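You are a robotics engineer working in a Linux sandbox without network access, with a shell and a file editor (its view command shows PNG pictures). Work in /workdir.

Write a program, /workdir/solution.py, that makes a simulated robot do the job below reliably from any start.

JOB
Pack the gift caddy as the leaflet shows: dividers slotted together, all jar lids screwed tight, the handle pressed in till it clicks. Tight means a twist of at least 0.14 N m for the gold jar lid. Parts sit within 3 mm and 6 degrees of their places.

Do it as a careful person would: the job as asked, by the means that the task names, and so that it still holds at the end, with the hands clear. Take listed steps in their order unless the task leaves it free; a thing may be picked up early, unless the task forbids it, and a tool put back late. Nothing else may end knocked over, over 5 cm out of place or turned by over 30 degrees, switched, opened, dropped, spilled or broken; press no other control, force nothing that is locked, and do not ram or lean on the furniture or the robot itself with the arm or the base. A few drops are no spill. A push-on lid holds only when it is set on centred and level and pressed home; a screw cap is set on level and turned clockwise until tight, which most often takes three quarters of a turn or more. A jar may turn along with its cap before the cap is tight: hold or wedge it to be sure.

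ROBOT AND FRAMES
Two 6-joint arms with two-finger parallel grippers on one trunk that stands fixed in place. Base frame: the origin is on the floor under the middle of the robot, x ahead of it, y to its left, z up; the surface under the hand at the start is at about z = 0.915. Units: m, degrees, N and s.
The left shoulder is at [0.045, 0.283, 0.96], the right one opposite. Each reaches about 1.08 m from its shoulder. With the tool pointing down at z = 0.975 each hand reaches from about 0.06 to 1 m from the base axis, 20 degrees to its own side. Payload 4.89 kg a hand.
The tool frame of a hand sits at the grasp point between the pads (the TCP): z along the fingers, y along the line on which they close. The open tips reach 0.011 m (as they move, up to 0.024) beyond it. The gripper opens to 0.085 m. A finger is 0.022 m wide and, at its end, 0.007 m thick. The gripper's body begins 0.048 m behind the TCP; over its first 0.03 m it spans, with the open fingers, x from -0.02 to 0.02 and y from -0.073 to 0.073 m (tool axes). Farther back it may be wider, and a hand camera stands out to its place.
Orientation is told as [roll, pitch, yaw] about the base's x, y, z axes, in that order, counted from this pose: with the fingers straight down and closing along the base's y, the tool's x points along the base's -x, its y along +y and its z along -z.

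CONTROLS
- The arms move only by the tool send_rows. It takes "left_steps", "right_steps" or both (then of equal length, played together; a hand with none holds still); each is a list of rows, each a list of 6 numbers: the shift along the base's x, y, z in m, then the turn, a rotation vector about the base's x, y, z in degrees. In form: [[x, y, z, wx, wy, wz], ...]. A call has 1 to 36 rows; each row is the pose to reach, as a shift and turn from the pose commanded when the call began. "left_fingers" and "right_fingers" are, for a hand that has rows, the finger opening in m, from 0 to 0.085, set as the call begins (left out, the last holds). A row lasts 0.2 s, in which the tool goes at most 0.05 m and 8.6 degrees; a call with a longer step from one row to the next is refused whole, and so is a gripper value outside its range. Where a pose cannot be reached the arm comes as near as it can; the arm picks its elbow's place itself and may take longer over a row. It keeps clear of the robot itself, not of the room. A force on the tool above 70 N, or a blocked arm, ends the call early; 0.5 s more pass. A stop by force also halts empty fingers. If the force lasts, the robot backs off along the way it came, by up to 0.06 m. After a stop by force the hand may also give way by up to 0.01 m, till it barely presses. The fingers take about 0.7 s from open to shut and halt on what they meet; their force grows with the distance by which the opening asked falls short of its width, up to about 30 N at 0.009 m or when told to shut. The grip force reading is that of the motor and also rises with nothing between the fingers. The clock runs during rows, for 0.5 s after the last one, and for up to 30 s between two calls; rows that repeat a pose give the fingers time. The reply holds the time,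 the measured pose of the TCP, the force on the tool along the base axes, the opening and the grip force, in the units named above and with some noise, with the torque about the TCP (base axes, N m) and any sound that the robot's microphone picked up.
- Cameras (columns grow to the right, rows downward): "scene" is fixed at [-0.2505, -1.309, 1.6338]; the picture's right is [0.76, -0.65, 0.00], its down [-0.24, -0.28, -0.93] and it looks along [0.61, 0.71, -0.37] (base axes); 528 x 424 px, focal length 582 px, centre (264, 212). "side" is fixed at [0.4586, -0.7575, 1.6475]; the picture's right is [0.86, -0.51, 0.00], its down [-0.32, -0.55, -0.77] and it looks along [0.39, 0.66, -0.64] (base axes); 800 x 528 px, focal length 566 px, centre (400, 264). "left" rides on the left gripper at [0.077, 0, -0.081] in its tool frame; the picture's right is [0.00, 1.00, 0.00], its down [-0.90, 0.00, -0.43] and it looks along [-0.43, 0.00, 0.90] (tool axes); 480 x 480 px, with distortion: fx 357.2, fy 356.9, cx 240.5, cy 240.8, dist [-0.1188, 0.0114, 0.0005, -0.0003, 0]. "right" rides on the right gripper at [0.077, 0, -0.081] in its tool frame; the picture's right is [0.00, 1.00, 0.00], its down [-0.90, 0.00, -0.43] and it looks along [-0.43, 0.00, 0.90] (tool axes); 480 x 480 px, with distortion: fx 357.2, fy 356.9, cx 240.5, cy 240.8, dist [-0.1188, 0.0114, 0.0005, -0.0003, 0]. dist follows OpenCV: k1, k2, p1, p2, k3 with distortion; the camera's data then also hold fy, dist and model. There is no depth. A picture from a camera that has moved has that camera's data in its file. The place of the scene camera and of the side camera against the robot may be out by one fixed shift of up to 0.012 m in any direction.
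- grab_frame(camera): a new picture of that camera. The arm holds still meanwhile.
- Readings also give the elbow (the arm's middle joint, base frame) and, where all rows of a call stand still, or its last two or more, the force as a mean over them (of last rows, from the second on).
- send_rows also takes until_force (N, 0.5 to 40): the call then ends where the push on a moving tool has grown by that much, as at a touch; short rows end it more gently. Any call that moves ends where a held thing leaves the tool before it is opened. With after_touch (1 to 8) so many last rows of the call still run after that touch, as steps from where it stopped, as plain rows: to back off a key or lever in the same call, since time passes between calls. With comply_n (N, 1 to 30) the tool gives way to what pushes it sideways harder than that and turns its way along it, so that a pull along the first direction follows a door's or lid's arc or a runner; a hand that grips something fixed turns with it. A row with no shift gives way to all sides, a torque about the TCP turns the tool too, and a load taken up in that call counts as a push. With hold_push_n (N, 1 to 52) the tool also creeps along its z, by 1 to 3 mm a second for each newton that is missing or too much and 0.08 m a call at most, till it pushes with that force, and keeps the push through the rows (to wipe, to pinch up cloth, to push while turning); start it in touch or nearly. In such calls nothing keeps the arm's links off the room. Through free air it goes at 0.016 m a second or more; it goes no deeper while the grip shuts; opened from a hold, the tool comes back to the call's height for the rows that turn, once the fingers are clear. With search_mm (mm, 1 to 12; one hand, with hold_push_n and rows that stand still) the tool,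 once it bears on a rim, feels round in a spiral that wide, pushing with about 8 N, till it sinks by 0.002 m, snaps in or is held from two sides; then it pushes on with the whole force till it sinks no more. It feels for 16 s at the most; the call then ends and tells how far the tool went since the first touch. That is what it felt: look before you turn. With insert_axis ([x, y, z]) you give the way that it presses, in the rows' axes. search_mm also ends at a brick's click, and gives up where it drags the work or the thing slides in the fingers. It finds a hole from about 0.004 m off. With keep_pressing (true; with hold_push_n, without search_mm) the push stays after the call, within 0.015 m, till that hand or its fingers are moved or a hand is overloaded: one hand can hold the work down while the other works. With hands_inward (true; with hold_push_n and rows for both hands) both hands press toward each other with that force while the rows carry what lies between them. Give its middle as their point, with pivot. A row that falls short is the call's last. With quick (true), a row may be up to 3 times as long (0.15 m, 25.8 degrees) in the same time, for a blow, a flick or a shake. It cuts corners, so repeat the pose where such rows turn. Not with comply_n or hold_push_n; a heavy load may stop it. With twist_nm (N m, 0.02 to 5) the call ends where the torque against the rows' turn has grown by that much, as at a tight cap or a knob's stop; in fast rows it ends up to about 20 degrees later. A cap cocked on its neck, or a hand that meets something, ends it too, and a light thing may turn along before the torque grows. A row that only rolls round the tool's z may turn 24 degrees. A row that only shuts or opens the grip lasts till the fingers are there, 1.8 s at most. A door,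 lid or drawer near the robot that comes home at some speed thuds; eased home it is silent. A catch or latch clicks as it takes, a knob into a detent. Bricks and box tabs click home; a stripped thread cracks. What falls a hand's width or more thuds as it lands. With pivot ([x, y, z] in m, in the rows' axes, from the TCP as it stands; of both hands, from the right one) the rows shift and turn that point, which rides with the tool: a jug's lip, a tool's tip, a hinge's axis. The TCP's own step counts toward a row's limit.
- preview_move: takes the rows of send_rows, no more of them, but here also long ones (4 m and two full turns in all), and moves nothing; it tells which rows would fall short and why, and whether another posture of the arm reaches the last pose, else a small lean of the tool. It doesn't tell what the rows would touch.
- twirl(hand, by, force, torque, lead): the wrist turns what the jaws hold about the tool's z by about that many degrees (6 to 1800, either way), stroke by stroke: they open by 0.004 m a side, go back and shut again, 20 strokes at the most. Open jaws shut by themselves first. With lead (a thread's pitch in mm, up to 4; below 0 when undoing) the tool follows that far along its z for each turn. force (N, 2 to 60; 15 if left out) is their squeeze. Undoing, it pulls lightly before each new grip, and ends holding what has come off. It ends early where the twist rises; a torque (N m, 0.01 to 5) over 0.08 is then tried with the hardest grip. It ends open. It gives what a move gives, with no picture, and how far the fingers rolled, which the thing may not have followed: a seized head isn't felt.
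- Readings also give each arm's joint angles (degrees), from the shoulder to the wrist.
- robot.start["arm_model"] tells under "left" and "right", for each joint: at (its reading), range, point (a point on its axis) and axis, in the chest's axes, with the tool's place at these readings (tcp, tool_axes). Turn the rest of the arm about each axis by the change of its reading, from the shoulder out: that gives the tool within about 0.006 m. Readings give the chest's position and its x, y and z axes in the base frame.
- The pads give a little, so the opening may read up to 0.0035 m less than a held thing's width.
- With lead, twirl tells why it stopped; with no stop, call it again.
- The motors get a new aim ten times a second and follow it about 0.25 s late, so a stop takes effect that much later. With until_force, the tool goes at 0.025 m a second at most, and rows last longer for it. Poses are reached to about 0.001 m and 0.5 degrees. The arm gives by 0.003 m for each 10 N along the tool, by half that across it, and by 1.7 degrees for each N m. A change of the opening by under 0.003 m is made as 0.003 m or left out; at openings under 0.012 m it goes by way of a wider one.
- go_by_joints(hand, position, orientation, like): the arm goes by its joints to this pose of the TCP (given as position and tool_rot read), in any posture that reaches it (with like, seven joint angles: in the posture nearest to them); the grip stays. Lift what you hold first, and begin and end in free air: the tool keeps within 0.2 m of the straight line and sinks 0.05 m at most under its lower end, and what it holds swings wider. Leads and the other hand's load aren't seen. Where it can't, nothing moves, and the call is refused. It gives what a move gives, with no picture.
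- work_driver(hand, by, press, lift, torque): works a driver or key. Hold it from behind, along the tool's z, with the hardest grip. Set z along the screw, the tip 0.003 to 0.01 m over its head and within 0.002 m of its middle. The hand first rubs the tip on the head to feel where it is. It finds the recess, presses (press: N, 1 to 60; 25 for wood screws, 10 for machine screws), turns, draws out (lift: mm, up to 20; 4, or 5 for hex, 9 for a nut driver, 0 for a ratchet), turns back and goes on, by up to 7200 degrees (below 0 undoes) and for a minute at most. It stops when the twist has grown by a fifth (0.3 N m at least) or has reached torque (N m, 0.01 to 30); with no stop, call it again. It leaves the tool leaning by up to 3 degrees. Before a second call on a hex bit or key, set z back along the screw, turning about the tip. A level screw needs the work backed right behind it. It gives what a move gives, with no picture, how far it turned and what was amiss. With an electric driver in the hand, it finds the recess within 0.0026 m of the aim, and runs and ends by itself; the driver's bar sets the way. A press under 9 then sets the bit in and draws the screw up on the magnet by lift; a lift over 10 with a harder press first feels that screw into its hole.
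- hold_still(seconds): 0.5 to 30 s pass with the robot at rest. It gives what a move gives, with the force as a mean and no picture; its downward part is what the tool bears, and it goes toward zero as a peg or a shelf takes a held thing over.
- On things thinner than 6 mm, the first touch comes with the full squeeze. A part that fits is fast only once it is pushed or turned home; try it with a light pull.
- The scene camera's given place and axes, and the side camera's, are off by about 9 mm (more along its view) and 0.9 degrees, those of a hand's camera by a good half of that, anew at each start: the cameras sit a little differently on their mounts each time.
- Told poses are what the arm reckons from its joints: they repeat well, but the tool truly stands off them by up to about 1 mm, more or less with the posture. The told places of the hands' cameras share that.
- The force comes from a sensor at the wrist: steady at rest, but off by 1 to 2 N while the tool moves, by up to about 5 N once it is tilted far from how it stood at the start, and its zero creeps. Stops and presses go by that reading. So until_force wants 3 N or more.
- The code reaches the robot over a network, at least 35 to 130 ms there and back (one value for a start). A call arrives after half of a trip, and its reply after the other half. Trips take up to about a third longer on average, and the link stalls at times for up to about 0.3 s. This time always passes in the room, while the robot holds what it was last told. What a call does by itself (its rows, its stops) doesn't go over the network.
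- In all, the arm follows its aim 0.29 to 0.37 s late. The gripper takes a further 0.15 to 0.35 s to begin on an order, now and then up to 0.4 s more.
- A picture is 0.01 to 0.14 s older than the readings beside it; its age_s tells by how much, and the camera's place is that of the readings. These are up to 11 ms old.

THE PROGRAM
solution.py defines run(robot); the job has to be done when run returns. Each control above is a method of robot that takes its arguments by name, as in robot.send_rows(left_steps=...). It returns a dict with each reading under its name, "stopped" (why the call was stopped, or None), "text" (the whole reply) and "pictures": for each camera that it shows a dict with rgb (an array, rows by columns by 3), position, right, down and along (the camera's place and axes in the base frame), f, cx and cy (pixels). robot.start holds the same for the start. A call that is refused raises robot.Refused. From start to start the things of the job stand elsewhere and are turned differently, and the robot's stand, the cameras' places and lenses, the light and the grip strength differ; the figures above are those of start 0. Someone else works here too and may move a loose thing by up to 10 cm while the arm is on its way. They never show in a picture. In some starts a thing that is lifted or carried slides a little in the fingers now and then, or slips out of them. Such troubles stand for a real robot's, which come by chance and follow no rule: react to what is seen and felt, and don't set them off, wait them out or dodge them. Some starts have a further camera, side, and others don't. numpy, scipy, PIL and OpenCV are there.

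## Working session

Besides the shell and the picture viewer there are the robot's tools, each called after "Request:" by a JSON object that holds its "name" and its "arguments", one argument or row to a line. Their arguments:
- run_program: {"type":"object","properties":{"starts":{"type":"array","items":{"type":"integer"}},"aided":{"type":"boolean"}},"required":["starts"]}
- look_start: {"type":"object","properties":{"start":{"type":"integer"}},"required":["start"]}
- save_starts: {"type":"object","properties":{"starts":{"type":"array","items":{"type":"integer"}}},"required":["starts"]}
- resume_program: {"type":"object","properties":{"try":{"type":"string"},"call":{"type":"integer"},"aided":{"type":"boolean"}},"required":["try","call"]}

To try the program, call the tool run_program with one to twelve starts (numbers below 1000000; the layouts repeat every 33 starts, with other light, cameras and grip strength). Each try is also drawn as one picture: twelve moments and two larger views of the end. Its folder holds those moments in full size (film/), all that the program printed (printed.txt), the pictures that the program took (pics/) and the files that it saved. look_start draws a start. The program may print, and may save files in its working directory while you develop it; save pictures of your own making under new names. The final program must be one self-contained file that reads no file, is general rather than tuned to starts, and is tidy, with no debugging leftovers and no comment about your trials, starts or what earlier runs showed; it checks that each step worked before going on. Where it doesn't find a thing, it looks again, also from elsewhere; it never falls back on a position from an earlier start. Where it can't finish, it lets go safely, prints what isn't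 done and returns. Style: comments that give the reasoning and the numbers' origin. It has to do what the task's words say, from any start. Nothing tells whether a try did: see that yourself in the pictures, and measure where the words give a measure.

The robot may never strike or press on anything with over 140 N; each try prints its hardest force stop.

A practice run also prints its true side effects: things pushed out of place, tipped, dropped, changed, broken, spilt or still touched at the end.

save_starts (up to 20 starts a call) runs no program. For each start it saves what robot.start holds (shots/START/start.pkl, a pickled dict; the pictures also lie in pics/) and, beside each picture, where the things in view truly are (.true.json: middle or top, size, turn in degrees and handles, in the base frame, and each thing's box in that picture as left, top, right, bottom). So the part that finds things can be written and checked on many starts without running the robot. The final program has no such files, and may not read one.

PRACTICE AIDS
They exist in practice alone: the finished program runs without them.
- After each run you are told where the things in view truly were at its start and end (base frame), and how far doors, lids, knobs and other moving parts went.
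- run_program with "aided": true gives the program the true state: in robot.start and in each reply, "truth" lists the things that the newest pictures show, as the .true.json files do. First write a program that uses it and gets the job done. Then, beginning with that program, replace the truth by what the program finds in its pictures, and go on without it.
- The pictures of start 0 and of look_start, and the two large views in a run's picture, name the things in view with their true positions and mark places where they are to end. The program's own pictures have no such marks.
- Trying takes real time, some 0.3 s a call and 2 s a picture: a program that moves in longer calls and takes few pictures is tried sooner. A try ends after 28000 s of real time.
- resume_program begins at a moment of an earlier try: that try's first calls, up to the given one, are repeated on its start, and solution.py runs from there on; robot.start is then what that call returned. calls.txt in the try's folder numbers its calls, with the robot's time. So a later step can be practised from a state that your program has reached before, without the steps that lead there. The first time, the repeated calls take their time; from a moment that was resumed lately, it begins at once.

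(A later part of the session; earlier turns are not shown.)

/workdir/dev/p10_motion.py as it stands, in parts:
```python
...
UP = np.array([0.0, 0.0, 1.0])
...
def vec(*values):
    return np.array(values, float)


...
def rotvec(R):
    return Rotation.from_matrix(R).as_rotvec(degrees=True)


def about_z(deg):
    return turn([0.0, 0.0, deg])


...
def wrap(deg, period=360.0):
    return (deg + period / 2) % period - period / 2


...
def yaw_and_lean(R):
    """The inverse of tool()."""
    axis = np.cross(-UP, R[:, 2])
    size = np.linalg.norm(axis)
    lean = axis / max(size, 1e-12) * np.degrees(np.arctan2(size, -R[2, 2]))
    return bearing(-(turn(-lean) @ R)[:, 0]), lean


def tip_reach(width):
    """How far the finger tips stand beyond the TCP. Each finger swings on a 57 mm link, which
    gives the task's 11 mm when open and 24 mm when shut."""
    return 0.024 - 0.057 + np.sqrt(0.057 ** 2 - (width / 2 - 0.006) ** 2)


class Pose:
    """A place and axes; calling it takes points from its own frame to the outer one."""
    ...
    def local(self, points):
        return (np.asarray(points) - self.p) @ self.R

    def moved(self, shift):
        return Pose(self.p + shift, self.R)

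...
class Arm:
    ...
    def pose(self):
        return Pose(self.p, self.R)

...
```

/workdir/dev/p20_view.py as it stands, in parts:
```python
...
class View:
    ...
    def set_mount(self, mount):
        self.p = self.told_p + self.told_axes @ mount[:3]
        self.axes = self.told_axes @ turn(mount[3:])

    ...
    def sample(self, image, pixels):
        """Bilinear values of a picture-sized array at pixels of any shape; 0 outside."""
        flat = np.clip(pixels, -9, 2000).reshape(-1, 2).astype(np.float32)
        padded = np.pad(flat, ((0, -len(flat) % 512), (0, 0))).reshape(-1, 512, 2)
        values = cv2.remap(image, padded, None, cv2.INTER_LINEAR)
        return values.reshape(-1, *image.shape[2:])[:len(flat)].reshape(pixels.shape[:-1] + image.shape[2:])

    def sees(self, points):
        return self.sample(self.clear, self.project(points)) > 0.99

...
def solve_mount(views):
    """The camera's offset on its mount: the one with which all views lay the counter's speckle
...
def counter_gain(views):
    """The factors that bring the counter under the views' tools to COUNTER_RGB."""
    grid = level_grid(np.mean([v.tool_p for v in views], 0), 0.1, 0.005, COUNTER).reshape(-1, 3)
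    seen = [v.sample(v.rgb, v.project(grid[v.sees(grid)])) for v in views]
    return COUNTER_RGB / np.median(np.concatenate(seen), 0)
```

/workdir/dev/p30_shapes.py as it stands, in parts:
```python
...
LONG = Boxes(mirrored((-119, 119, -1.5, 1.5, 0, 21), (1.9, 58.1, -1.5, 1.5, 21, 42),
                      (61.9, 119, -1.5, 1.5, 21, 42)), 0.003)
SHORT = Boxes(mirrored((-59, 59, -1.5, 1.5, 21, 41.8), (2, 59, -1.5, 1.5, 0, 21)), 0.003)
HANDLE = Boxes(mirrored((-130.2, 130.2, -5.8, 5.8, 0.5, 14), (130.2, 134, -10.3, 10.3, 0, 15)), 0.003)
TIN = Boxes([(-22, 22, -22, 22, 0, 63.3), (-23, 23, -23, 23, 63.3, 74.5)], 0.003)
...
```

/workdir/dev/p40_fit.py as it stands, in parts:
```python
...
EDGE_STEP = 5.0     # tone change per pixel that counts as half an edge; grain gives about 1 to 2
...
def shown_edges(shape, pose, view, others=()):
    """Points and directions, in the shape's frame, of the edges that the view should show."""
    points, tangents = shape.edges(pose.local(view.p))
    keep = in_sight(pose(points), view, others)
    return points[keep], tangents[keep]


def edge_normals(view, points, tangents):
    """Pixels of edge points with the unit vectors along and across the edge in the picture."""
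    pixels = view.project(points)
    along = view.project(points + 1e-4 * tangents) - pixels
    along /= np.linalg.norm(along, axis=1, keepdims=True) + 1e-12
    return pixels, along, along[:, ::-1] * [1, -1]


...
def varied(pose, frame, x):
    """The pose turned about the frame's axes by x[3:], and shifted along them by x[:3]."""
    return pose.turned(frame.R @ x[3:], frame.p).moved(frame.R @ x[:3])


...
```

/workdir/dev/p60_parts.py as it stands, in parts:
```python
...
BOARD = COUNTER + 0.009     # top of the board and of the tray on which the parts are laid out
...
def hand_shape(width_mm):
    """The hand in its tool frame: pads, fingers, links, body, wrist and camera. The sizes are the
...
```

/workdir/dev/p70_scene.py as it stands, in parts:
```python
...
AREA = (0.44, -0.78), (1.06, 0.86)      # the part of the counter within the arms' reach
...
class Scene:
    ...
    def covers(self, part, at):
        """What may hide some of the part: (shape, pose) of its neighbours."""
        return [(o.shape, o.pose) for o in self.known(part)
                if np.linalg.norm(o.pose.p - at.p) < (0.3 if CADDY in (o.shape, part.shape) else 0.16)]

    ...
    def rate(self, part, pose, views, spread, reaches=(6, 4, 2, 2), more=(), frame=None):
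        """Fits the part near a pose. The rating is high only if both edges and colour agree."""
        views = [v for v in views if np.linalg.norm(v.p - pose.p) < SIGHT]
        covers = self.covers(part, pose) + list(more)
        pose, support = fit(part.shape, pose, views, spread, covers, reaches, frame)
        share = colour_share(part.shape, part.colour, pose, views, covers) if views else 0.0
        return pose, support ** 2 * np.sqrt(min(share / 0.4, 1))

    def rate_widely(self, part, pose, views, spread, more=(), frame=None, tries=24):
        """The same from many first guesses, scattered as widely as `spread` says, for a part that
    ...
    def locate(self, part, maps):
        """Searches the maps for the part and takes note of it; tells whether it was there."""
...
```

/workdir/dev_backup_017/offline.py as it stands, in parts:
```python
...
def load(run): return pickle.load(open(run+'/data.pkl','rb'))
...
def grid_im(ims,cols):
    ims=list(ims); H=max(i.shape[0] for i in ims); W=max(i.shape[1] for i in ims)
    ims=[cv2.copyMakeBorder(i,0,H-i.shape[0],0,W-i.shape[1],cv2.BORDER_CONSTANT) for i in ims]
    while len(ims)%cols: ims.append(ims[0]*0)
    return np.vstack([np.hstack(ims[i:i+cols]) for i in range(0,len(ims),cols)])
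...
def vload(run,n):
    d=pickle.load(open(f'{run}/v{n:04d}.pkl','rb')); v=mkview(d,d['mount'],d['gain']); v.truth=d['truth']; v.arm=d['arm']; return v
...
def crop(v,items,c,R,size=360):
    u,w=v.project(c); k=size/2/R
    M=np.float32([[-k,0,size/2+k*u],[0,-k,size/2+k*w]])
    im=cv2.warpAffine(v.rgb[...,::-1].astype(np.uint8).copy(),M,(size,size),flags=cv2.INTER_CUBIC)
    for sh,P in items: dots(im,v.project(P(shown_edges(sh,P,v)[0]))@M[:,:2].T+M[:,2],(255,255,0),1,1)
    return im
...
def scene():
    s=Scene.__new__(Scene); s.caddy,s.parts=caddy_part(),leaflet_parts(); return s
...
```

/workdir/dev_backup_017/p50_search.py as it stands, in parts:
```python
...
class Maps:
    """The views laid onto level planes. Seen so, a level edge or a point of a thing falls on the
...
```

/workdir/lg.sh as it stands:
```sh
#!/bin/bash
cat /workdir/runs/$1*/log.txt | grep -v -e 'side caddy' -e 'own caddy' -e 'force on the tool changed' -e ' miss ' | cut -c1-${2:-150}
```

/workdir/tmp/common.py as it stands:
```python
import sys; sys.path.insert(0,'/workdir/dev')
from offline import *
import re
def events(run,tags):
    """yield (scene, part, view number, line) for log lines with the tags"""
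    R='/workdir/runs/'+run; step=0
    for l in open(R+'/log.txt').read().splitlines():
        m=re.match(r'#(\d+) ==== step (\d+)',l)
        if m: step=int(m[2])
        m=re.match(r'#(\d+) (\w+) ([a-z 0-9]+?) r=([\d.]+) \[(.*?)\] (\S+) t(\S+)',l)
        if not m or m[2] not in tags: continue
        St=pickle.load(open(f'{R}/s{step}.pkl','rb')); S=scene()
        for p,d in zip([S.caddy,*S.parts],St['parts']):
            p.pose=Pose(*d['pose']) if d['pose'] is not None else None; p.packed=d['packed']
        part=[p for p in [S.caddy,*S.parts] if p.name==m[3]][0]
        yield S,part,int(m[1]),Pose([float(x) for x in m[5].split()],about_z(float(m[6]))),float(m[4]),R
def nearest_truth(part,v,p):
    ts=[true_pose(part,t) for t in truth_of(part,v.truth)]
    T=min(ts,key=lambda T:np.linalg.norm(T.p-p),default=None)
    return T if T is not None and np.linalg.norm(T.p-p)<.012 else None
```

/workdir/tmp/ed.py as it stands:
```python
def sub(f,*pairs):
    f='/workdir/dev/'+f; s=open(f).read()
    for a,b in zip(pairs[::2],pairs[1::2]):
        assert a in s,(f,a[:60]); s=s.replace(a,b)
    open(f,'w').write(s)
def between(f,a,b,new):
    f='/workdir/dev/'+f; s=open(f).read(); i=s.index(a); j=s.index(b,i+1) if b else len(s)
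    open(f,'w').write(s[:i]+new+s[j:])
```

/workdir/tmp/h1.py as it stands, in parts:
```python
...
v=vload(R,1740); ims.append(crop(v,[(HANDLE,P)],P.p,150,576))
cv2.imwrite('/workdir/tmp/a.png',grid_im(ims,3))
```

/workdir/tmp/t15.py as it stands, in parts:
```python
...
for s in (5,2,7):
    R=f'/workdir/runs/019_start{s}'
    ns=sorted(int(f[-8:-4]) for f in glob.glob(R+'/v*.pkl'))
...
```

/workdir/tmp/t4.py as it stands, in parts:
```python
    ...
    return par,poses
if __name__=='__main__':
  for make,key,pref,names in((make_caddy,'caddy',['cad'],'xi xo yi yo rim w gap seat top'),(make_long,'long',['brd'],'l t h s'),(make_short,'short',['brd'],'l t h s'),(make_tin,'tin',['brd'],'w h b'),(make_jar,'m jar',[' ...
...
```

```bash
cd /workdir; cat > tmp/ih.py <<'E'
from common import *
for run in sys.argv[1:]:
  for S,part,n,P,r,R in events(run,('held',)):
    v=vload(R,n-1); w=vload(R,n); w.weight=.5; T=Pose(v.tool_p,v.tool_R); Tr=nearest_truth(part,v,P.p)
    if Tr is None: continue
    loc=T.local(Tr.p); 
    if part.shape in (LONG,SHORT): yaw=min((T.yaw,T.yaw+180),key=lambda y:abs(wrap(y-P.yaw)))
    elif part.shape is TIN: yaw=min([T.yaw+90*k for k in range(4)],key=lambda y:abs(wrap(y-P.yaw)))
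    else: yaw=P.yaw
    lean=np.linalg.norm(yaw_and_lean(T.R)[1])
    if abs(lean-8*round(lean/8))>.8: continue
    g=Pose(T([loc[0],0,loc[2]]),about_z(yaw)); F=Pose(T([0,0,tip_reach(v.width)-0.007]),T.R)
    out=[]; more=[(hand_shape(round(1000*v.width)),T)]
    for dz,sw in ((0,0),(0.006,0),(-0.003,8)):
        g2=varied(g,F,vec(0,0,dz,0,sw,0))
        p,q=S.rate_widely(part,g2,[v,w],(0.0007,0.0003,0.005,.1,6,.1),more,frame=F,tries=14)
        d=(p@g.inverse)(F.p)-F.p
        out.append(f"{np.round(d@T.R*1000,1)} {(rotvec(p.R@g.R.T)@T.R)[1]:5.1f} r{q:.2f}")
    print(run[-2:],n,part.name[:9].ljust(9),f'{lean:.0f}',*out,sep='|')
E
cd tmp; time python ih.py 018_start1 018_start2 018_start5 | cut -c1-170
```

```text
t1|73|long divi|0|[-0.1 -0.3 -0.2]   0.2 r0.71|[-0.1 -0.3 -0.2]   0.2 r0.71|[ 0.  -0.3 -0.3]   0.1 r0.64
t1|128|long divi|0|[-0.4 -0.3 -0.1]   0.8 r0.64|[-0.3 -0.3 -0.1]   0.8 r0.63|[-0.1 -0.3 -0.1]   0.8 r0.59
t1|131|long divi|0|[-0.2 -0.4 -0.1]   0.3 r0.71|[-0.2 -0.4 -0.1]   0.3 r0.71|[ 0.1 -0.5 -0.2]   0.3 r0.69
t1|156|short div|8|[ 0.3 -0.3  1.2]   0.2 r0.62|[ 0.4 -0.3  1.4]   0.5 r0.60|[ 0.7 -0.3  1. ]   0.0 r0.60
t1|177|short div|0|[-0.  -0.4  0.3]   0.1 r0.55|[ 0.4 -0.4  0.3]   0.1 r0.53|[ 0.2 -0.4  0.5]   0.2 r0.53
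t1|198|short div|8|[ 0.3 -0.4  1. ]   0.4 r0.53|[ 0.5 -0.4  1.1]   0.4 r0.54|[-0.4 -0.3  1.1]   0.5 r0.46
t1|225|short div|8|[ 0.5 -0.1  0.8]   0.2 r0.27|[ 0.5 -0.1  1.4]  -0.5 r0.33|[ 0.5 -0.2  1.2]  -0.3 r0.31
t1|276|short div|8|[ 0.4 -0.3  0.2]   0.3 r0.30|[-1.8 -0.3  0.4]   0.6 r0.27|[ 0.2 -0.3  0.1]   0.4 r0.29
t1|279|short div|8|[0.3 0.1 0.3]   0.1 r0.32|[-1.9 -0.2 -0.1]   0.9 r0.27|[-0.1 -0.1 -0.1]   0.4 r0.29
t1|299|cocoa tin|0|[-0.  -0.2  1.2]  -0.8 r0.36|[ 0.1 -0.2  1.1]  -0.9 r0.36|[-0.  -0.2  1.2]  -0.7 r0.35
t1|320|tea tin  |0|[ 0.2 -0.3  0.5]  -1.2 r0.33|[ 0.4 -0.2  0.4]  -1.3 r0.29|[ 0.  -0.3  0.6]  -1.0 r0.34
t1|341|maple syr|8|[ 0.1 -0.   1.2]   1.0 r0.53|[ 0.1 -0.   1.3]   1.0 r0.53|[ 0.5 -0.2  1.4]   0.6 r0.55
t1|344|maple syr|8|[ 0.4 -0.1  0.9]  -0.0 r0.50|[ 0.5 -0.   0.8]  -0.3 r0.51|[ 0.7  0.2 -1. ]  -0.1 r0.52
t1|365|honey    |8|[0.8 0.2 0.3]  -0.1 r0.47|[ 0.6 -0.   0.6]   0.2 r0.47|[0.8 0.2 0.3]   0.0 r0.49
t1|386|strawberr|0|[ 0.4 -0.1 -0.9]   0.0 r0.55|[ 0.4 -0.1 -0.8]   0.1 r0.55|[ 0.6 -0.1 -1. ]  -0.2 r0.53
t1|407|apricot j|0|[ 0.9  0.4 -0.5]  -0.5 r0.40|[ 1.   0.3 -0.5]  -0.6 r0.41|[ 1.   0.4 -0.6]  -0.6 r0.39
t1|428|blueberry|0|[ 0.9  0.2 -0.9]  -0.1 r0.52|[ 0.9  0.2 -0.8]  -0.2 r0.51|[ 1.   0.2 -0.9]  -0.3 r0.50
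t1|449|mint jar |0|[ 0.9  0.4 -0.8]  -0.4 r0.57|[ 0.8  0.4 -0.7]  -0.3 r0.57|[ 0.6  0.5 -0.6]  -0.2 r0.58
t1|471|lid 1    |0|[ 0.4 -0.1  2. ]  -1.9 r0.47|[ 0.7 -0.   1.7]  -1.5 r0.50|[ 0.5 -0.1  0.8]   2.2 r0.46
t1|580|lid 1    |0|[1.  0.3 0.8]  -0.5 r0.53|[0.8 0.2 1.1]  -0.8 r0.53|[ 1.4  0.3 -0.4]   3.2 r0.48
t2|87|long divi|0|[ 0.2  0.8 -0.1]   0.5 r0.63|[ 0.3  0.8 -0.1]   0.5 r0.63|[0.3 1.1 0.1]   0.6 r0.61
t2|128|short div|8|[0.6 0.7 0.6]  -0.4 r0.60|[1.3 0.8 0.9]  -0.3 r0.61|[0.9 0.8 0.8]  -0.3 r0.57
t2|149|short div|0|[0.9 0.7 0.3]   0.4 r0.46|[0.4 0.9 0.8]   0.8 r0.50|[ 0.9 -0.1  0.3]   0.9 r0.28
t2|152|short div|0|[0.7 0.  0.3]   0.1 r0.15|[0.2 0.9 1.2]   0.4 r0.25|[ 0.4 -0.   0.6]   0.3 r0.16
t2|173|short div|8|[1.  0.7 1.2]   0.1 r0.42|[1.3 0.7 1.5]   0.3 r0.40|[0.1 0.4 1. ]   0.2 r0.41
t2|176|short div|8|[0.3 0.7 0.7]   0.1 r0.39|[1.4 0.7 1.6]   0.6 r0.38|[0.1 0.4 1.1]   0.5 r0.38
t2|196|cocoa tin|0|[1.  0.5 1.1]  -0.1 r0.39|[0.9 0.5 1.2]  -0.0 r0.38|[-0.5  0.2  0.2]   1.7 r0.32
t2|217|tea tin  |0|[ 0.5 -0.1  0.6]   0.2 r0.41|[ 0.7 -0.1  0.5]   0.1 r0.42|[ 0.  -0.1 -0. ]   0.9 r0.38
t2|238|maple syr|16|[-0.1  0.5 -0.6]   1.1 r0.49|[ 0.4  0.3 -0.8]   0.6 r0.45|[-0.7  0.4 -0.2]   1.5 r0.51
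t2|259|honey    |8|[-0.7  0.1  0.9]   0.8 r0.48|[-0.8  0.1  0.9]   0.8 r0.45|[-0.6  0.2  0.7]   0.7 r0.48
t2|280|strawberr|0|[ 1.2  0.4 -1.5]  -0.2 r0.47|[ 1.   0.4 -1.3]  -0.1 r0.45|[ 1.1  0.4 -1.4]  -0.2 r0.46
t2|300|apricot j|0|[ 1.4  0.4 -1.3]  -0.2 r0.32|[ 1.2  0.4 -1.2]  -0.0 r0.31|[ 1.5  0.4 -1.4]  -0.4 r0.33
t2|321|blueberry|0|[ 1.3  0.3 -1.8]  -0.2 r0.43|[ 1.1  0.4 -1.7]  -0.0 r0.40|[ 1.5  0.4 -2. ]  -0.4 r0.41
t2|342|mint jar |0|[ 0.3 -0.2 -0.9]   0.9 r0.49|[-0.2 -0.1 -0.5]   1.3 r0.44|[ 0.5 -0.2 -1.2]   0.8 r0.52
t2|497|lid 2    |1|[1.  0.4 0.2]  -1.3 r0.52|[0.6 0.1 0.7]  -1.7 r0.60|[ 0.3 -0.   1.2]  -2.0 r0.48
t2|681|lid 3    |0|[1.2 0.4 0.8]  -1.5 r0.51|[0.8 0.4 1.3]  -2.0 r0.49|[0.3 0.7 0.5]   1.3 r0.40
t5|74|long divi|0|[-0.2  0.4  0.2]   0.6 r0.60|[-0.3  0.2  0.1]   0.5 r0.58|[-0.   0.4  0.2]   0.6 r0.61
t5|99|short div|8|[-0.  -0.3 -0.2]  -0.5 r0.67|[-0.  -0.3  0.1]  -0.2 r0.67|[ 0.2 -0.3 -0.1]  -0.5 r0.68
t5|120|short div|0|[-0.7 -0.4  0. ]  -0.5 r0.62|[-1.7 -0.4  0.6]   0.0 r0.51|[-0.6 -0.3 -0. ]  -0.5 r0.63
t5|141|short div|8|[-0.  -0.4 -1.1]  -1.1 r0.57|[-0.6 -0.5  0.3]   0.1 r0.51|[-0.5 -0.3 -0.9]  -0.8 r0.54
t5|160|cocoa tin|0|[-0.8 -0.2  0.5]  -0.6 r0.42|[-1.4 -0.1  0.8]  -0.1 r0.41|[-0.7 -0.1  0.4]  -0.7 r0.40
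t5|180|tea tin  |0|[0.9 0.4 0.6]  -0.1 r0.36|[0.5 0.2 0.9]   0.2 r0.37|[-0.3  0.2  1.2]   1.0 r0.35
t5|201|maple syr|0|[ 0.1 -0.   0.1]  -2.0 r0.44|[ 0.2 -0.1 -0. ]  -2.1 r0.45|[-0.2 -0.2  0.8]  -0.1 r0.47
t5|222|honey    |8|[-0.6 -0.2  1.6]   0.8 r0.42|[-0.7 -0.2  2. ]   1.0 r0.40|[-0.3 -0.2  1.2]   0.5 r0.44
t5|246|strawberr|0|[ 0.1 -0.2  0.1]  -0.4 r0.58|[ 0.  -0.2  0.2]  -0.3 r0.57|[ 0.2 -0.2  0. ]  -0.5 r0.56
t5|290|apricot j|0|[ 0.5  0.2 -0.1]  -1.2 r0.43|[ 0.5  0.2 -0. ]  -1.1 r0.43|[0.3 0.2 0.1]  -0.9 r0.43
t5|311|blueberry|0|[-0.3 -0.  -0.1]  -0.5 r0.57|[-0.5 -0.   0.1]  -0.3 r0.56|[-0.4  0.   0. ]  -0.4 r0.57
t5|332|mint jar |0|[ 0.7  0.5 -0.1]  -0.5 r0.53|[ 0.8  0.6 -0.2]  -0.6 r0.54|[0.7 0.7 0. ]  -0.5 r0.57
t5|354|lid 1    |0|[-0.1 -0.   2.2]  -1.0 r0.46|[-0.1 -0.   2.1]  -0.9 r0.49|[ 0.3 -0.   0.9]   2.8 r0.41
real	0m36.398s
user	0m36.200s
sys	0m0.323s
```

```bash
cd /workdir; ls runs/019_start5 | tr '\n' ' '; ls runs/018_start4/pics | head -4; grep -i handle runs/019*/log.txt runs/018*/log.txt | grep -v -e TROUBLE -e packed -e ASKEW | head -20; ls tmp/*.py; python - <<'E'
import json,glob
d=json.load(open(glob.glob('/workdir/shots/4/pics/*side*.true.json')[0] if glob.glob('/workdir/shots/4/pics/*side*.true.json') else glob.glob('/workdir/shots/4/pics/*.true.json')[0]))
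print([t['name'] for t in (d if isinstance(d,list) else d['things'])])
E
```

```text
calls.txt film film.png log.txt pics printed.txt replies.txt s0.pkl solution.py v0002.pkl v0004.pkl v0006.pkl v0008.pkl v0010.pkl v0012.pkl v0014.pkl v0016.pkl v0018.pkl v0020.pkl v0022.pkl v0024.pkl v0026.pkl v0028.pkl v0030.pkl v0032.pkl v0034.pkl v0036.pkl v0038.pkl v0040.pkl v0043.pkl v0045.pkl v0047.pkl v0049.pkl v0051.pkl v0053.pkl v0056.pkl v0058.pkl v0060.pkl v0062.pkl v0064.pkl v0066.pkl 000_left.json
000_left.png
000_right.json
000_right.png
runs/018_start1/log.txt:#46  handle r=0.78 [ 0.9773 -0.3258  0.9215] 90.0 t0.2 
runs/018_start1/log.txt:#568  handle r=0.49 [ 0.9748 -0.2958  0.9244] 90.0 t0.3 
runs/018_start1/log.txt:#625  handle r=0.74 [ 0.9773 -0.3256  0.9212] 90.0 t0.3 
runs/018_start1/log.txt:#677  handle r=0.77 [ 0.9763 -0.3259  0.9225] 90.0 t0.2 
runs/018_start1/log.txt:#709  handle r=0.65 [ 0.9764 -0.3216  0.9219] 90.0 t0.3 
runs/018_start1/log.txt:#741  handle r=0.74 [ 0.9763 -0.3257  0.9225] 90.0 t0.3 
runs/018_start1/log.txt:#773  handle r=0.77 [ 0.9776 -0.3258  0.9211] 90.1 t0.3 
runs/018_start1/log.txt:#805  handle r=0.74 [ 0.9761 -0.326   0.9223] 90.0 t0.3 
runs/018_start1/log.txt:#837  handle r=0.73 [ 0.9771 -0.3257  0.9213] 90.1 t0.3 
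runs/018_start1/log.txt:#869  handle r=0.77 [ 0.976  -0.3261  0.9228] 89.9 t0.3 
runs/018_start1/log.txt:#901  handle r=0.73 [ 0.976  -0.3261  0.9227] 90.0 t0.3 
runs/018_start1/log.txt:#933  handle r=0.72 [ 0.9769 -0.3257  0.9217] 90.0 t0.3 
runs/018_start1/log.txt:#965  handle r=0.77 [ 0.9764 -0.3259  0.9221] 90.0 t0.2 
runs/018_start1/log.txt:#997  handle r=0.50 [ 0.9757 -0.2962  0.9229] 90.0 t0.3 
runs/018_start1/log.txt:#1029  handle r=0.73 [ 0.9763 -0.3258  0.9226] 90.0 t0.3 
runs/018_start1/log.txt:#1061  handle r=0.77 [ 0.9765 -0.3259  0.9223] 90.0 t0.3 
runs/018_start1/log.txt:#1093  handle r=0.75 [ 0.9762 -0.326   0.9222] 90.0 t0.3 
runs/018_start1/log.txt:#1125  handle r=0.74 [ 0.9772 -0.3258  0.9214] 90.1 t0.3 
runs/018_start1/log.txt:#1157  handle r=0.77 [ 0.976  -0.3258  0.9228] 90.0 t0.2 
runs/018_start1/log.txt:#1189  handle r=0.74 [ 0.9765 -0.326   0.9221] 90.0 t0.3 
tmp/common.py
tmp/dm.py
tmp/e.py
tmp/e1.py
tmp/e2.py
tmp/e3.py
tmp/e4.py
tmp/ed.py
tmp/geo.py
tmp/h1.py
tmp/ih.py
tmp/mont.py
tmp/recon.py
tmp/rect.py
tmp/rp.py
tmp/t1.py
tmp/t10.py
tmp/t11.py
tmp/t12.py
tmp/t13.py
tmp/t14.py
tmp/t15.py
tmp/t2.py
tmp/t3.py
tmp/t4.py
tmp/t5.py
tmp/t6.py
tmp/t7.py
tmp/t8.py
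tmp/t9.py
tmp/tab.py
tmp/vm.py
tmp/z.py
['pine gift caddy', 'long card divider', 'short card divider', 'short card divider', 'short card divider', 'strawberry jam jar', 'apricot jam jar', 'blueberry jam jar', 'mint jelly jar', 'maple syrup bottle', 'blue tea tin', 'teal cocoa tin', 'honey bottle', 'gold jar lid', 'gold jar lid', 'gold jar lid']
```

```bash
cd /workdir; ls -t tmp/*.py | head -8; cat tmp/e4.py; tail -25 runs/019_start5/solution.py
```

```text
tmp/ih.py
tmp/h1.py
tmp/t15.py
tmp/t14.py
tmp/common.py
tmp/e4.py
tmp/e3.py
tmp/e2.py
from ed import *
between('p80_job.py','        def clear(pose):','            last = z','''        def clear(pose):
            at = pose @ arm.held
            near = at.local(points[np.linalg.norm(points - at(part.body.middle), axis=1) < part.body.radius + 0.02])
            return (at(part.body.hull)[:, 2].min() > LOW and min([1.0, *part.body.distance(near)]) > 0.012
                    and self.room(pose, part.width, points) > 0.008)

        # It turns only after a third of the way, clear of what stands behind the parts.
        corners, z = [arm.aim], arm.aim.p[2]
        third, end = arm.aim.moved((goal.p - arm.aim.p) * [1, 1, 0] / 3), Pose([*goal.p[:2], z], goal.R)
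        for pose in [arm.aim, *arm.line(arm.aim, third, step=0.025), *arm.line(third, end, step=0.025)]:
''')
    _R=R=_Robot(robot); first=0
    if RESUME:
        S=pickle.load(open(RESUME,'rb')); R.start={**S['reply'],**R.start,'arm_model':S['model'],'chest position':S['chest']}; R.n=S['n']; first=S['step']
    job=Job(R)
    if RESUME:
        for n,(m,g) in S['arms'].items(): job.arms[n].mount,job.arms[n].gain=m,g
        for p,d in zip([job.caddy,*job.parts],S['parts']):
            p.sure=d['pose'] is not None
            for k,v in d.items(): setattr(p,k,Pose(*v) if k=='pose' and v is not None else v)
    try:
        for i,step in enumerate(job.steps()):
            if i<first: continue
            if i>=LAST: break
            pickle.dump({**_state(job),'n':R.n,'step':i},open(f's{i}.pkl','wb')); say('==== step',i,'t',job.link.reply.get('t'),'cpu',round(time.process_time()))
            step()
    except Exception:
        say(traceback.format_exc()); print(traceback.format_exc()[-600:])
def _cal(self):
    for arm in self.arms.values():
        s=arm.side
        for dx,dy,z,R in ((0,0,1.10,tool(90)),(0,0,1.15,tool(45,(0,15,0))),(0,0,1.10,tool(0)),(0,0,1.08,tool(-45,(10,10,0))),(0,0,1.10,tool(-90)),
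                          (0,-.06,1.09,tool(0)),(0,.06,1.09,tool(0)),(-.06,0,1.09,tool(0)),(-.03,0,1.22,tool(0)),(-.06,0,1.09,tool(0,(0,-20,0)))):
            arm.go(Pose([.58+dx,s*(.25+dy),z],R),fingers=OPEN); arm.picture()
    self.overview()
Job.begin=_cal
```

```bash
cd /workdir; cat > tmp/h2.py <<'E'
from common import *
def views019(R):
    out=[]
    for base,ns in ((2,range(43,54,2)),(22,range(56,67,2))):
        vs=[vload(R,base+2*k) for k in (0,5,6,9,4)]
        m,mis,n=solve_mount(vs); g=counter_gain(vs)
        for n in ns:
            v=vload(R,n); v.set_mount(m); v.gain=g; out.append(v)
    return out
if __name__=='__main__':
  ims=[]
  for s in (2,5,7):
    R=f'/workdir/runs/019_start{s}'; vs=views019(R); S=scene(); maps=Maps(vs,*AREA)
    for p in [S.caddy]+sorted(S.parts,key=lambda p:p.shape in (LONG,SHORT,HANDLE)): S.locate(p,maps)
    print(s,[round((p.pose.p[2]-BOARD)*1000,1) if p.pose else None for p in S.parts])
    h=S.parts[-1]
    for dz in (-.003,0,.003,.006):
        p,r=S.rate(h,h.pose.moved(dz*UP),vs,(.002,.002,.003,.5,.5,1),(3,2,2,2)); print('  ',p.p,round(r,2))
    for v in vs[6:]:
        for e in (-1,1):
            c=h.pose([e*.125,0,.007])
            if v.sees(c[None])[0] and len(ims)<6*(1+(2,5,7).index(s)): ims.append(crop(v,[(HANDLE,h.pose)],c,28,280))
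  cv2.imwrite('/workdir/tmp/a.png',grid_im(ims,6))
E
cd tmp; time python h2.py
```

```text
2 [np.float64(-4.0), np.float64(-3.6), np.float64(-1.9), np.float64(-2.1), np.float64(0.3), np.float64(0.5), np.float64(-0.8), np.float64(-1.2), np.float64(-1.9), np.float64(-0.8), np.float64(-1.6), np.float64(-0.6), np.float64(-1.8), np.float64(-2.2), np.float64(-1.6), np.float64(-2.6), np.float64(-1.8)]
   [ 0.9751 -0.2079  0.9224] 0.8
   [ 0.9748 -0.2079  0.9228] 0.8
   [ 0.9744 -0.2079  0.9231] 0.8
   [ 0.9741 -0.2078  0.9236] 0.8
5 [np.float64(-0.3), np.float64(0.3), np.float64(-0.6), np.float64(0.1), np.float64(1.5), np.float64(1.0), np.float64(0.0), np.float64(-1.2), np.float64(-0.6), np.float64(-0.8), np.float64(-0.1), np.float64(0.3), np.float64(-1.3), np.float64(-0.7), np.float64(-1.0), np.float64(-1.4), np.float64(0.8)]
   [ 0.9683 -0.3734  0.925 ] 0.71
   [ 0.9679 -0.3734  0.9254] 0.71
   [ 0.9675 -0.3735  0.9259] 0.72
   [ 0.9671 -0.3735  0.9264] 0.71
7 [np.float64(-0.4), np.float64(0.4), np.float64(0.9), np.float64(0.2), np.float64(-0.8), np.float64(0.1), np.float64(-1.0), np.float64(-0.6), np.float64(-0.5), np.float64(-1.1), np.float64(0.1), np.float64(-0.3), np.float64(-1.3), np.float64(-1.4), np.float64(-1.8), np.float64(-2.2), np.float64(-1.6)]
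   [ 0.9876 -0.3129  0.9225] 0.8
   [ 0.9873 -0.3129  0.9229] 0.8
   [ 0.9869 -0.313   0.9233] 0.79
   [ 0.9865 -0.3131  0.9238] 0.79
real	1m13.380s
user	1m14.834s
sys	0m0.438s
```

View /workdir/tmp/a.png

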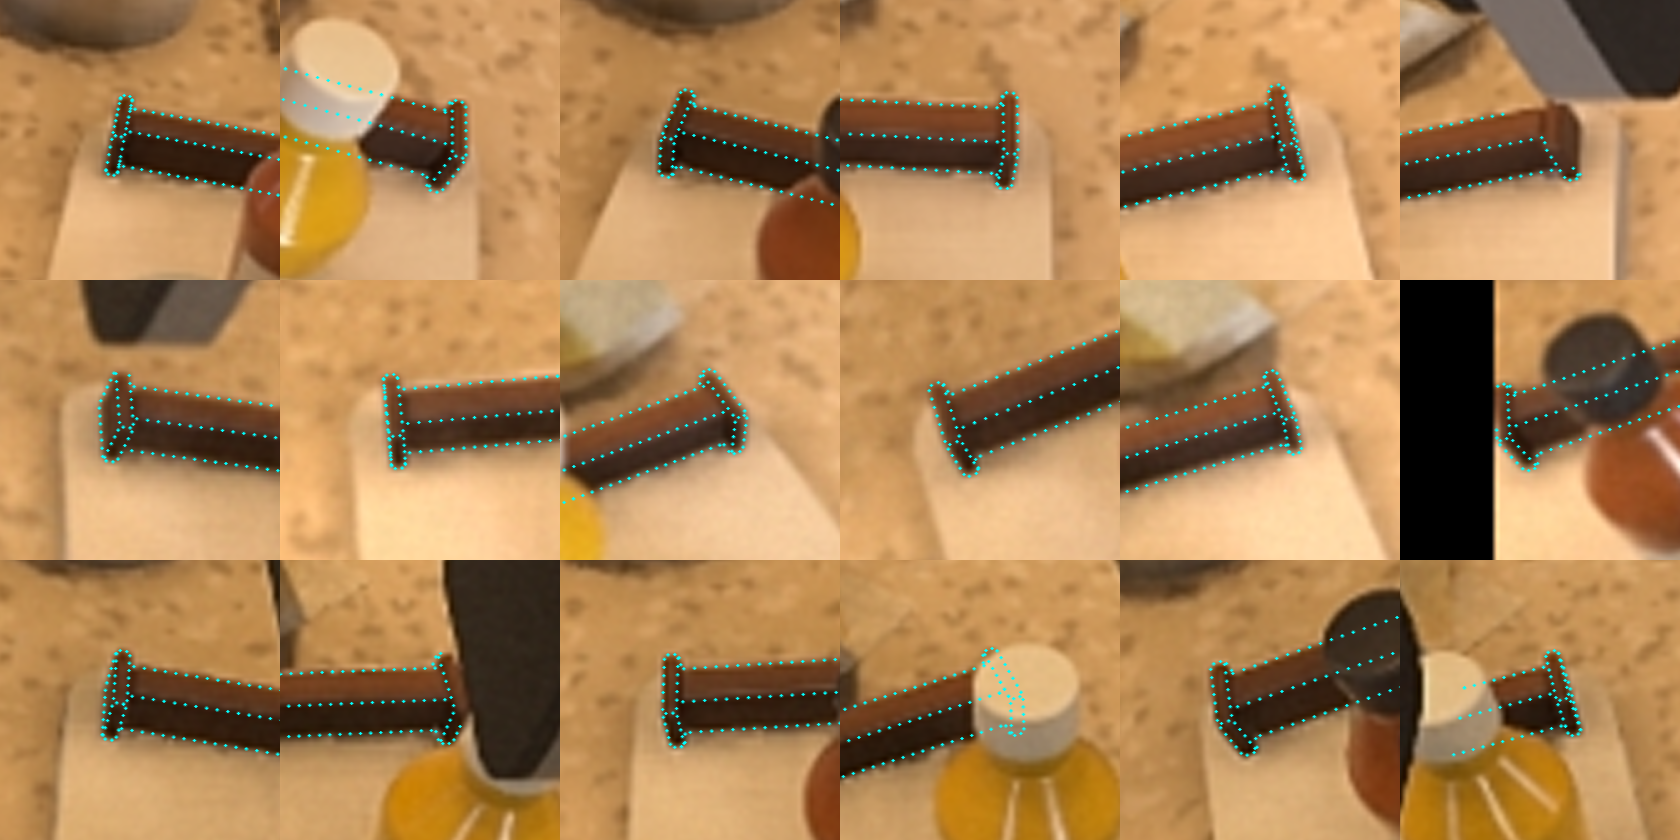

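```bash
cd /workdir; ./lg.sh 018_start1 130 | awk -F'[# ]' '$2>=55 && $2<=290' | grep -v -e '^#[0-9]*  [a-z]' | head -70
```

```text
#62 placed caddy r=0.52 [0.586  0.0304 0.9152] -90.2 t0.0 err [ 1.  -0.6 -0.5] -0.2 tilt 0
#62 ==== step 2 t 135.1000 cpu 29
#62 plan long divider 0.6900 left [78.  0. -0.  0.] [-90.   0.   0.  -0.]
#65 hover long divider r=0.85 [0.8624 0.4545 0.9232] 78.0 t0.0 err [-0.7 -1.5 -0.8] -0.0 tilt 0
#69 grip long divider 0.0027 t 150.5000
#69 carry 40 0.0842
#73 held long divider r=0.56 [0.5866 0.0301 0.9788] -55.3 t0.0 err [-1.4  1.1 -0.2] -0.3 tilt 0
#76 slew None
#78 down [-0.2073 -0.0222 41.2224] [1.1 0.  0.1]
#81 down [-0.0073 -0.8222 39.5224] [ 1.2 -0.1 -0.7]
#84 down [ 0.2927  0.6778 36.5224] [ 0.6 -0.4  0.2]
#87 down [ 1.3927 -0.0222 37.0224] [ 0.5  0.  -1. ]
#90 down [-0.7073 -0.5222 36.0224] [ 0.  -0.6  0.4]
#93 down [ 0.0927 -1.1222 35.5224] [ 0.3 -0.4  0.4]
#96 down [ 0.2927  1.4778 35.6224] [ 1.  -0.2 -0.2]
#99 down [ 1.8927  0.2778 35.5224] [ 0.3  0.3 -0.1]
#102 down [-1.7073 -0.4222 33.6224] [ 1.6 -1.   0.5]
#102 TROUBLE the long divider does not go down to its place [0.5832 0.0291 0.9568] t 205.6000
#102 carry 43 0.0996
#116 plan long divider 0.6800 left [78. -0. -0.  0.] [-90.  -0.   0.   0.]
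#120 hover long divider r=0.84 [0.862  0.4544 0.923 ] 78.0 t0.1 err [-0.  -1.6 -1. ] 0.0 tilt 0
#124 grip long divider 0.0032 t 263.3000
#124 carry 39 0.0838
#128 held long divider r=0.38 [0.5854 0.0293 0.9793] -54.8 t0.3 err [-0.6  0.2 -0.7] 0.2 tilt 1
#128 SLID long divider r=0.69 [0.586  0.0284 0.9798] -54.8 t0.8 err [ 0.2 -0.9 -0.2] 0.2 tilt 1
#131 held long divider r=0.75 [0.5817 0.0267 0.9788] -55.3 t0.2 err [-0.2 -0.4 -0.2] -0.3 tilt 0
#134 slew None
#137 down [ 0.1454 -0.0182 -0.2396] [ 1.2 -0.1  0. ]
#143 packed long divider r=0.29 [0.5817 0.0266 0.9228] -90.5 t0.2 err [-0.4 -0.5 -0.2] -0.5 tilt 0
#143 seat error [-0.0916  0.6633 -0.1802] 0.4237
#143 ==== step 3 t 300.4000 cpu 31
#143 plan short divider 1 1.2600 left [78. -8.  2.  0.] [-0. -0.  8.  0.]
#148 hover short divider 1 r=0.83 [0.7113 0.5594 0.9251] 78.1 t0.1 err [ 0.3 -0.6  1. ] 0.1 tilt 0
#152 grip short divider 1 0.0027 t 322.3000
#152 carry 35 0.0863
#156 held short divider 1 r=0.26 [0.581  0.0861 0.9788] 0.0 t0.1 err [-1.  -0.9  0.7] 0.0 tilt 0
#156 SLID short divider 1 r=0.46 [0.5813 0.0861 0.9771] 0.0 t0.1 err [-0.7 -0.9 -1. ] 0.0 tilt 0
#160 down [ 0.0145  0.2889 -0.6986] [ 0.4 -0.1  0.2]
#165 packed short divider 1 r=0.46 [0.5825 0.0875 0.922 ] -0.1 t0.1 err [-0.5 -0.4 -1.1] -0.1 tilt 0
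#165 seat error [-0.7362 -0.0891 -0.6027] 0.1431
#165 ==== step 4 t 350.8000 cpu 31
#165 plan short divider 2 0.3300 left [78.  0. -0.  0.] [-0. -0.  0.  0.]
#169 hover short divider 2 r=0.86 [0.7651 0.5485 0.9236] 78.0 t0.0 err [ 0.1 -0.5 -0.5] 0.0 tilt 0
#173 grip short divider 2 0.0027 t 368.5000
#173 carry 35 0.0850
#177 held short divider 2 r=0.41 [0.5823 0.0265 0.9788] -0.0 t0.1 err [ 0.4 -0.5 -0.3] -0.0 tilt 0
#181 down [-0.1674 -0.1646 -0.106 ] [ 1.8 -0.4  0.4]
#186 packed short divider 2 r=0.52 [0.582  0.027  0.9231] -0.5 t0.0 err [-0. -1.  0.] 0.5 tilt 0
#186 seat error [-0.345  -0.2105 -0.1024] 0.3090
#186 ==== step 5 t 397.5000 cpu 32
#186 plan short divider 3 1.3400 left [78. -8.  2.  0.] [-0. -0.  8.  0.]
#190 hover short divider 3 r=0.85 [0.8189 0.5372 0.9234] 78.1 t0.0 err [ 0.9  0.2 -0.7] 0.1 tilt 0
#194 grip short divider 3 0.0027 t 415.5000
#194 carry 37 0.0344
#198 held short divider 3 r=0.33 [ 0.5825 -0.0333  0.9791] -0.4 t0.1 err [ 0.5 -0.3 -1. ] -0.4 tilt 0
#202 down [ 0.6153  0.0228 -0.0696] [ 1.4  0.1 -0.8]
#207 packed short divider 3 r=0.38 [ 0.5825 -0.0336  0.9229] -0.4 t0.1 err [ 0.5 -0.5 -0.2] -0.4 tilt 0
#207 ASKEW short divider 3 r=0.52 [ 0.5858 -0.0348  0.921 ] 0.1 t5.2 err [ 3.2 -0.  -2.2] 0.1 tilt 0
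#207 seat error [ 1.096   3.9975 -1.9713] 5.1835
#207 TROUBLE the short divider 3 is not down at its place [ 0.5858 -0.0348  0.921 ] t 443.8000
#214 plan short divider 3 1.1700 left [-0. -0. -8.  0.] [-0. -0. -8.  0.]
#218 hover short divider 3 r=0.85 [ 0.5869 -0.0337  0.9226] -0.1 t0.0 err [ 4.9 -0.7 -0.5] -0.1 tilt 0
#222 grip short divider 3 0.0027 t 475.9000
#222 carry 5 -0.0016
#225 held short divider 3 r=0.23 [ 0.5814 -0.034   0.9784] -0.4 t0.2 err [ 4.5 -0.9 -0.7] -0.4 tilt 0
#228 down [ 0.3455  0.5103 43.3365] [ 1.5 -0.4  0.2]
#231 down [ 0.7455 -0.3897 43.3365] [ 1.  -0.1  0.8]
#234 down [-1.1545  0.2103 43.1365] [ 0.8 -0.2  1.1]
#237 down [-0.2545  1.0103 43.4365] [ 0.4 -0.8  0.3]
#240 down [ 0.2455 -1.0897 43.3365] [ 1.1 -0.6  0.7]
```

```bash
cd /workdir; cat >> dev/p40_fit.py <<'E'


def lengthwise(shape, pose, views, others, span):
    """A fit hardly notices a shift along a long shape, so the edges that run across it are tried
    at every half millimetre within the span."""
    shifts = np.arange(-span, span + 1e-4, 0.0005)
    merit = -np.abs(shifts)         # decides only where none of those edges is in sight
    for view in views:
        points, tangents = shown_edges(shape, pose, view, others)
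        across = np.abs(tangents[:, 0]) < 0.5
        if across.any():
            moved = np.concatenate([points[across] + [shift, 0, 0] for shift in shifts])
            pixels, _, normal = edge_normals(view, pose(moved), np.tile(tangents[across] @ pose.R.T, (len(shifts), 1)))
            step = ((view.sample(view.tones, pixels + normal / 2) - view.sample(view.tones, pixels - normal / 2)) ** 2).sum(1)
            merit += view.weight * (step / (step + 4 * EDGE_STEP ** 2)).reshape(len(shifts), -1).sum(1)
    return pose.moved(shifts[merit.argmax()] * pose.R[:, 0])
E
cat > tmp/lw.py <<'E'
from common import *
for run in sys.argv[1:]:
  for tag in ('hover','held'):
   out=[]
   for S,part,n,P,r,R in events(run,(tag,)):
    if part.shape not in (LONG,SHORT): continue
    vs=[vload(R,n)] if tag=='hover' else [vload(R,n-1),vload(R,n)]
    v=vs[0]; T=Pose(v.tool_p,v.tool_R); Tr=nearest_truth(part,v,P.p)
    if Tr is None: continue
    more=[(hand_shape(round(1000*v.width)),T)]
    g=Pose(Tr.p,P.R).moved(0.004*P.R[:,0])
    g,_=S.rate(part,g,vs,(.002,.002,.0003,.2,.2,1),more=more)
    a=lengthwise(part.shape,g,vs,S.covers(part,g)+more,.008)
    b,_=S.rate(part,a,vs,(.001,.001,.0003,.2,.2,1),(2,2),more=more)
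    out.append('%s %.1f/%.1f/%.1f'%(part.name[0],*[(x.p-Tr.p)@P.R[:,0]*1000 for x in (g,a,b)]))
   print(run,tag,*out,sep='  ')
E
cd tmp; time python lw.py 018_start1 018_start2 018_start4 018_start5 | cut -c1-220
```

```text
018_start1  hover  l 3.8/-2.2/-2.1  l 3.4/-2.1/-2.0  s 4.0/0.5/0.4  s 3.9/-0.1/-0.3  s 4.1/0.6/0.5  s 3.9/5.9/5.9  s 3.9/9.4/9.4
018_start1  held  l 1.2/0.7/0.4  l 1.4/0.9/0.8  l 0.9/0.4/0.3  s -0.0/-0.5/-0.6  s 0.9/0.4/0.2  s 0.8/-0.7/-0.9  s 1.6/-0.4/-0.4  s 1.4/0.9/0.6  s 1.6/0.6/0.6
018_start2  hover  l 4.2/-1.8/-1.7  l 2.9/-5.1/-5.6  s 1.9/0.4/0.3  s 1.8/0.3/0.2  s 3.9/-0.1/-0.3  s 3.8/0.3/0.2
018_start2  held  l 3.7/-0.3/-0.4  l 3.3/-0.7/-0.7  s -0.0/-0.0/-0.2  s -0.8/-1.3/-1.4  s 0.1/-0.4/-0.3  s 2.3/-0.7/-0.7  s 2.7/-0.8/-0.6
018_start4  hover  l 4.3/-2.7/-2.6  l 3.1/-1.9/-1.8  l 4.3/-2.2/-2.1  l 3.4/-2.1/-2.1  l 4.5/-2.5/-2.5  s 3.7/0.2/0.0  s 3.9/0.4/0.3  s 3.9/0.4/0.2  s 4.0/0.5/0.5  s 3.8/0.3/0.3
018_start4  held  s 0.4/-0.1/0.1  s 0.7/0.2/0.2  s 1.2/-0.3/-0.4
018_start5  hover  l 2.7/-5.3/-5.5  s 4.0/1.0/0.8  s 3.9/1.4/1.2  s 4.1/0.6/0.6
018_start5  held  l 2.0/1.5/1.2  s 0.8/0.3/0.3  s 1.4/0.9/1.0  s 1.3/0.3/0.4
real	0m4.820s
user	0m4.745s
sys	0m0.226s
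```

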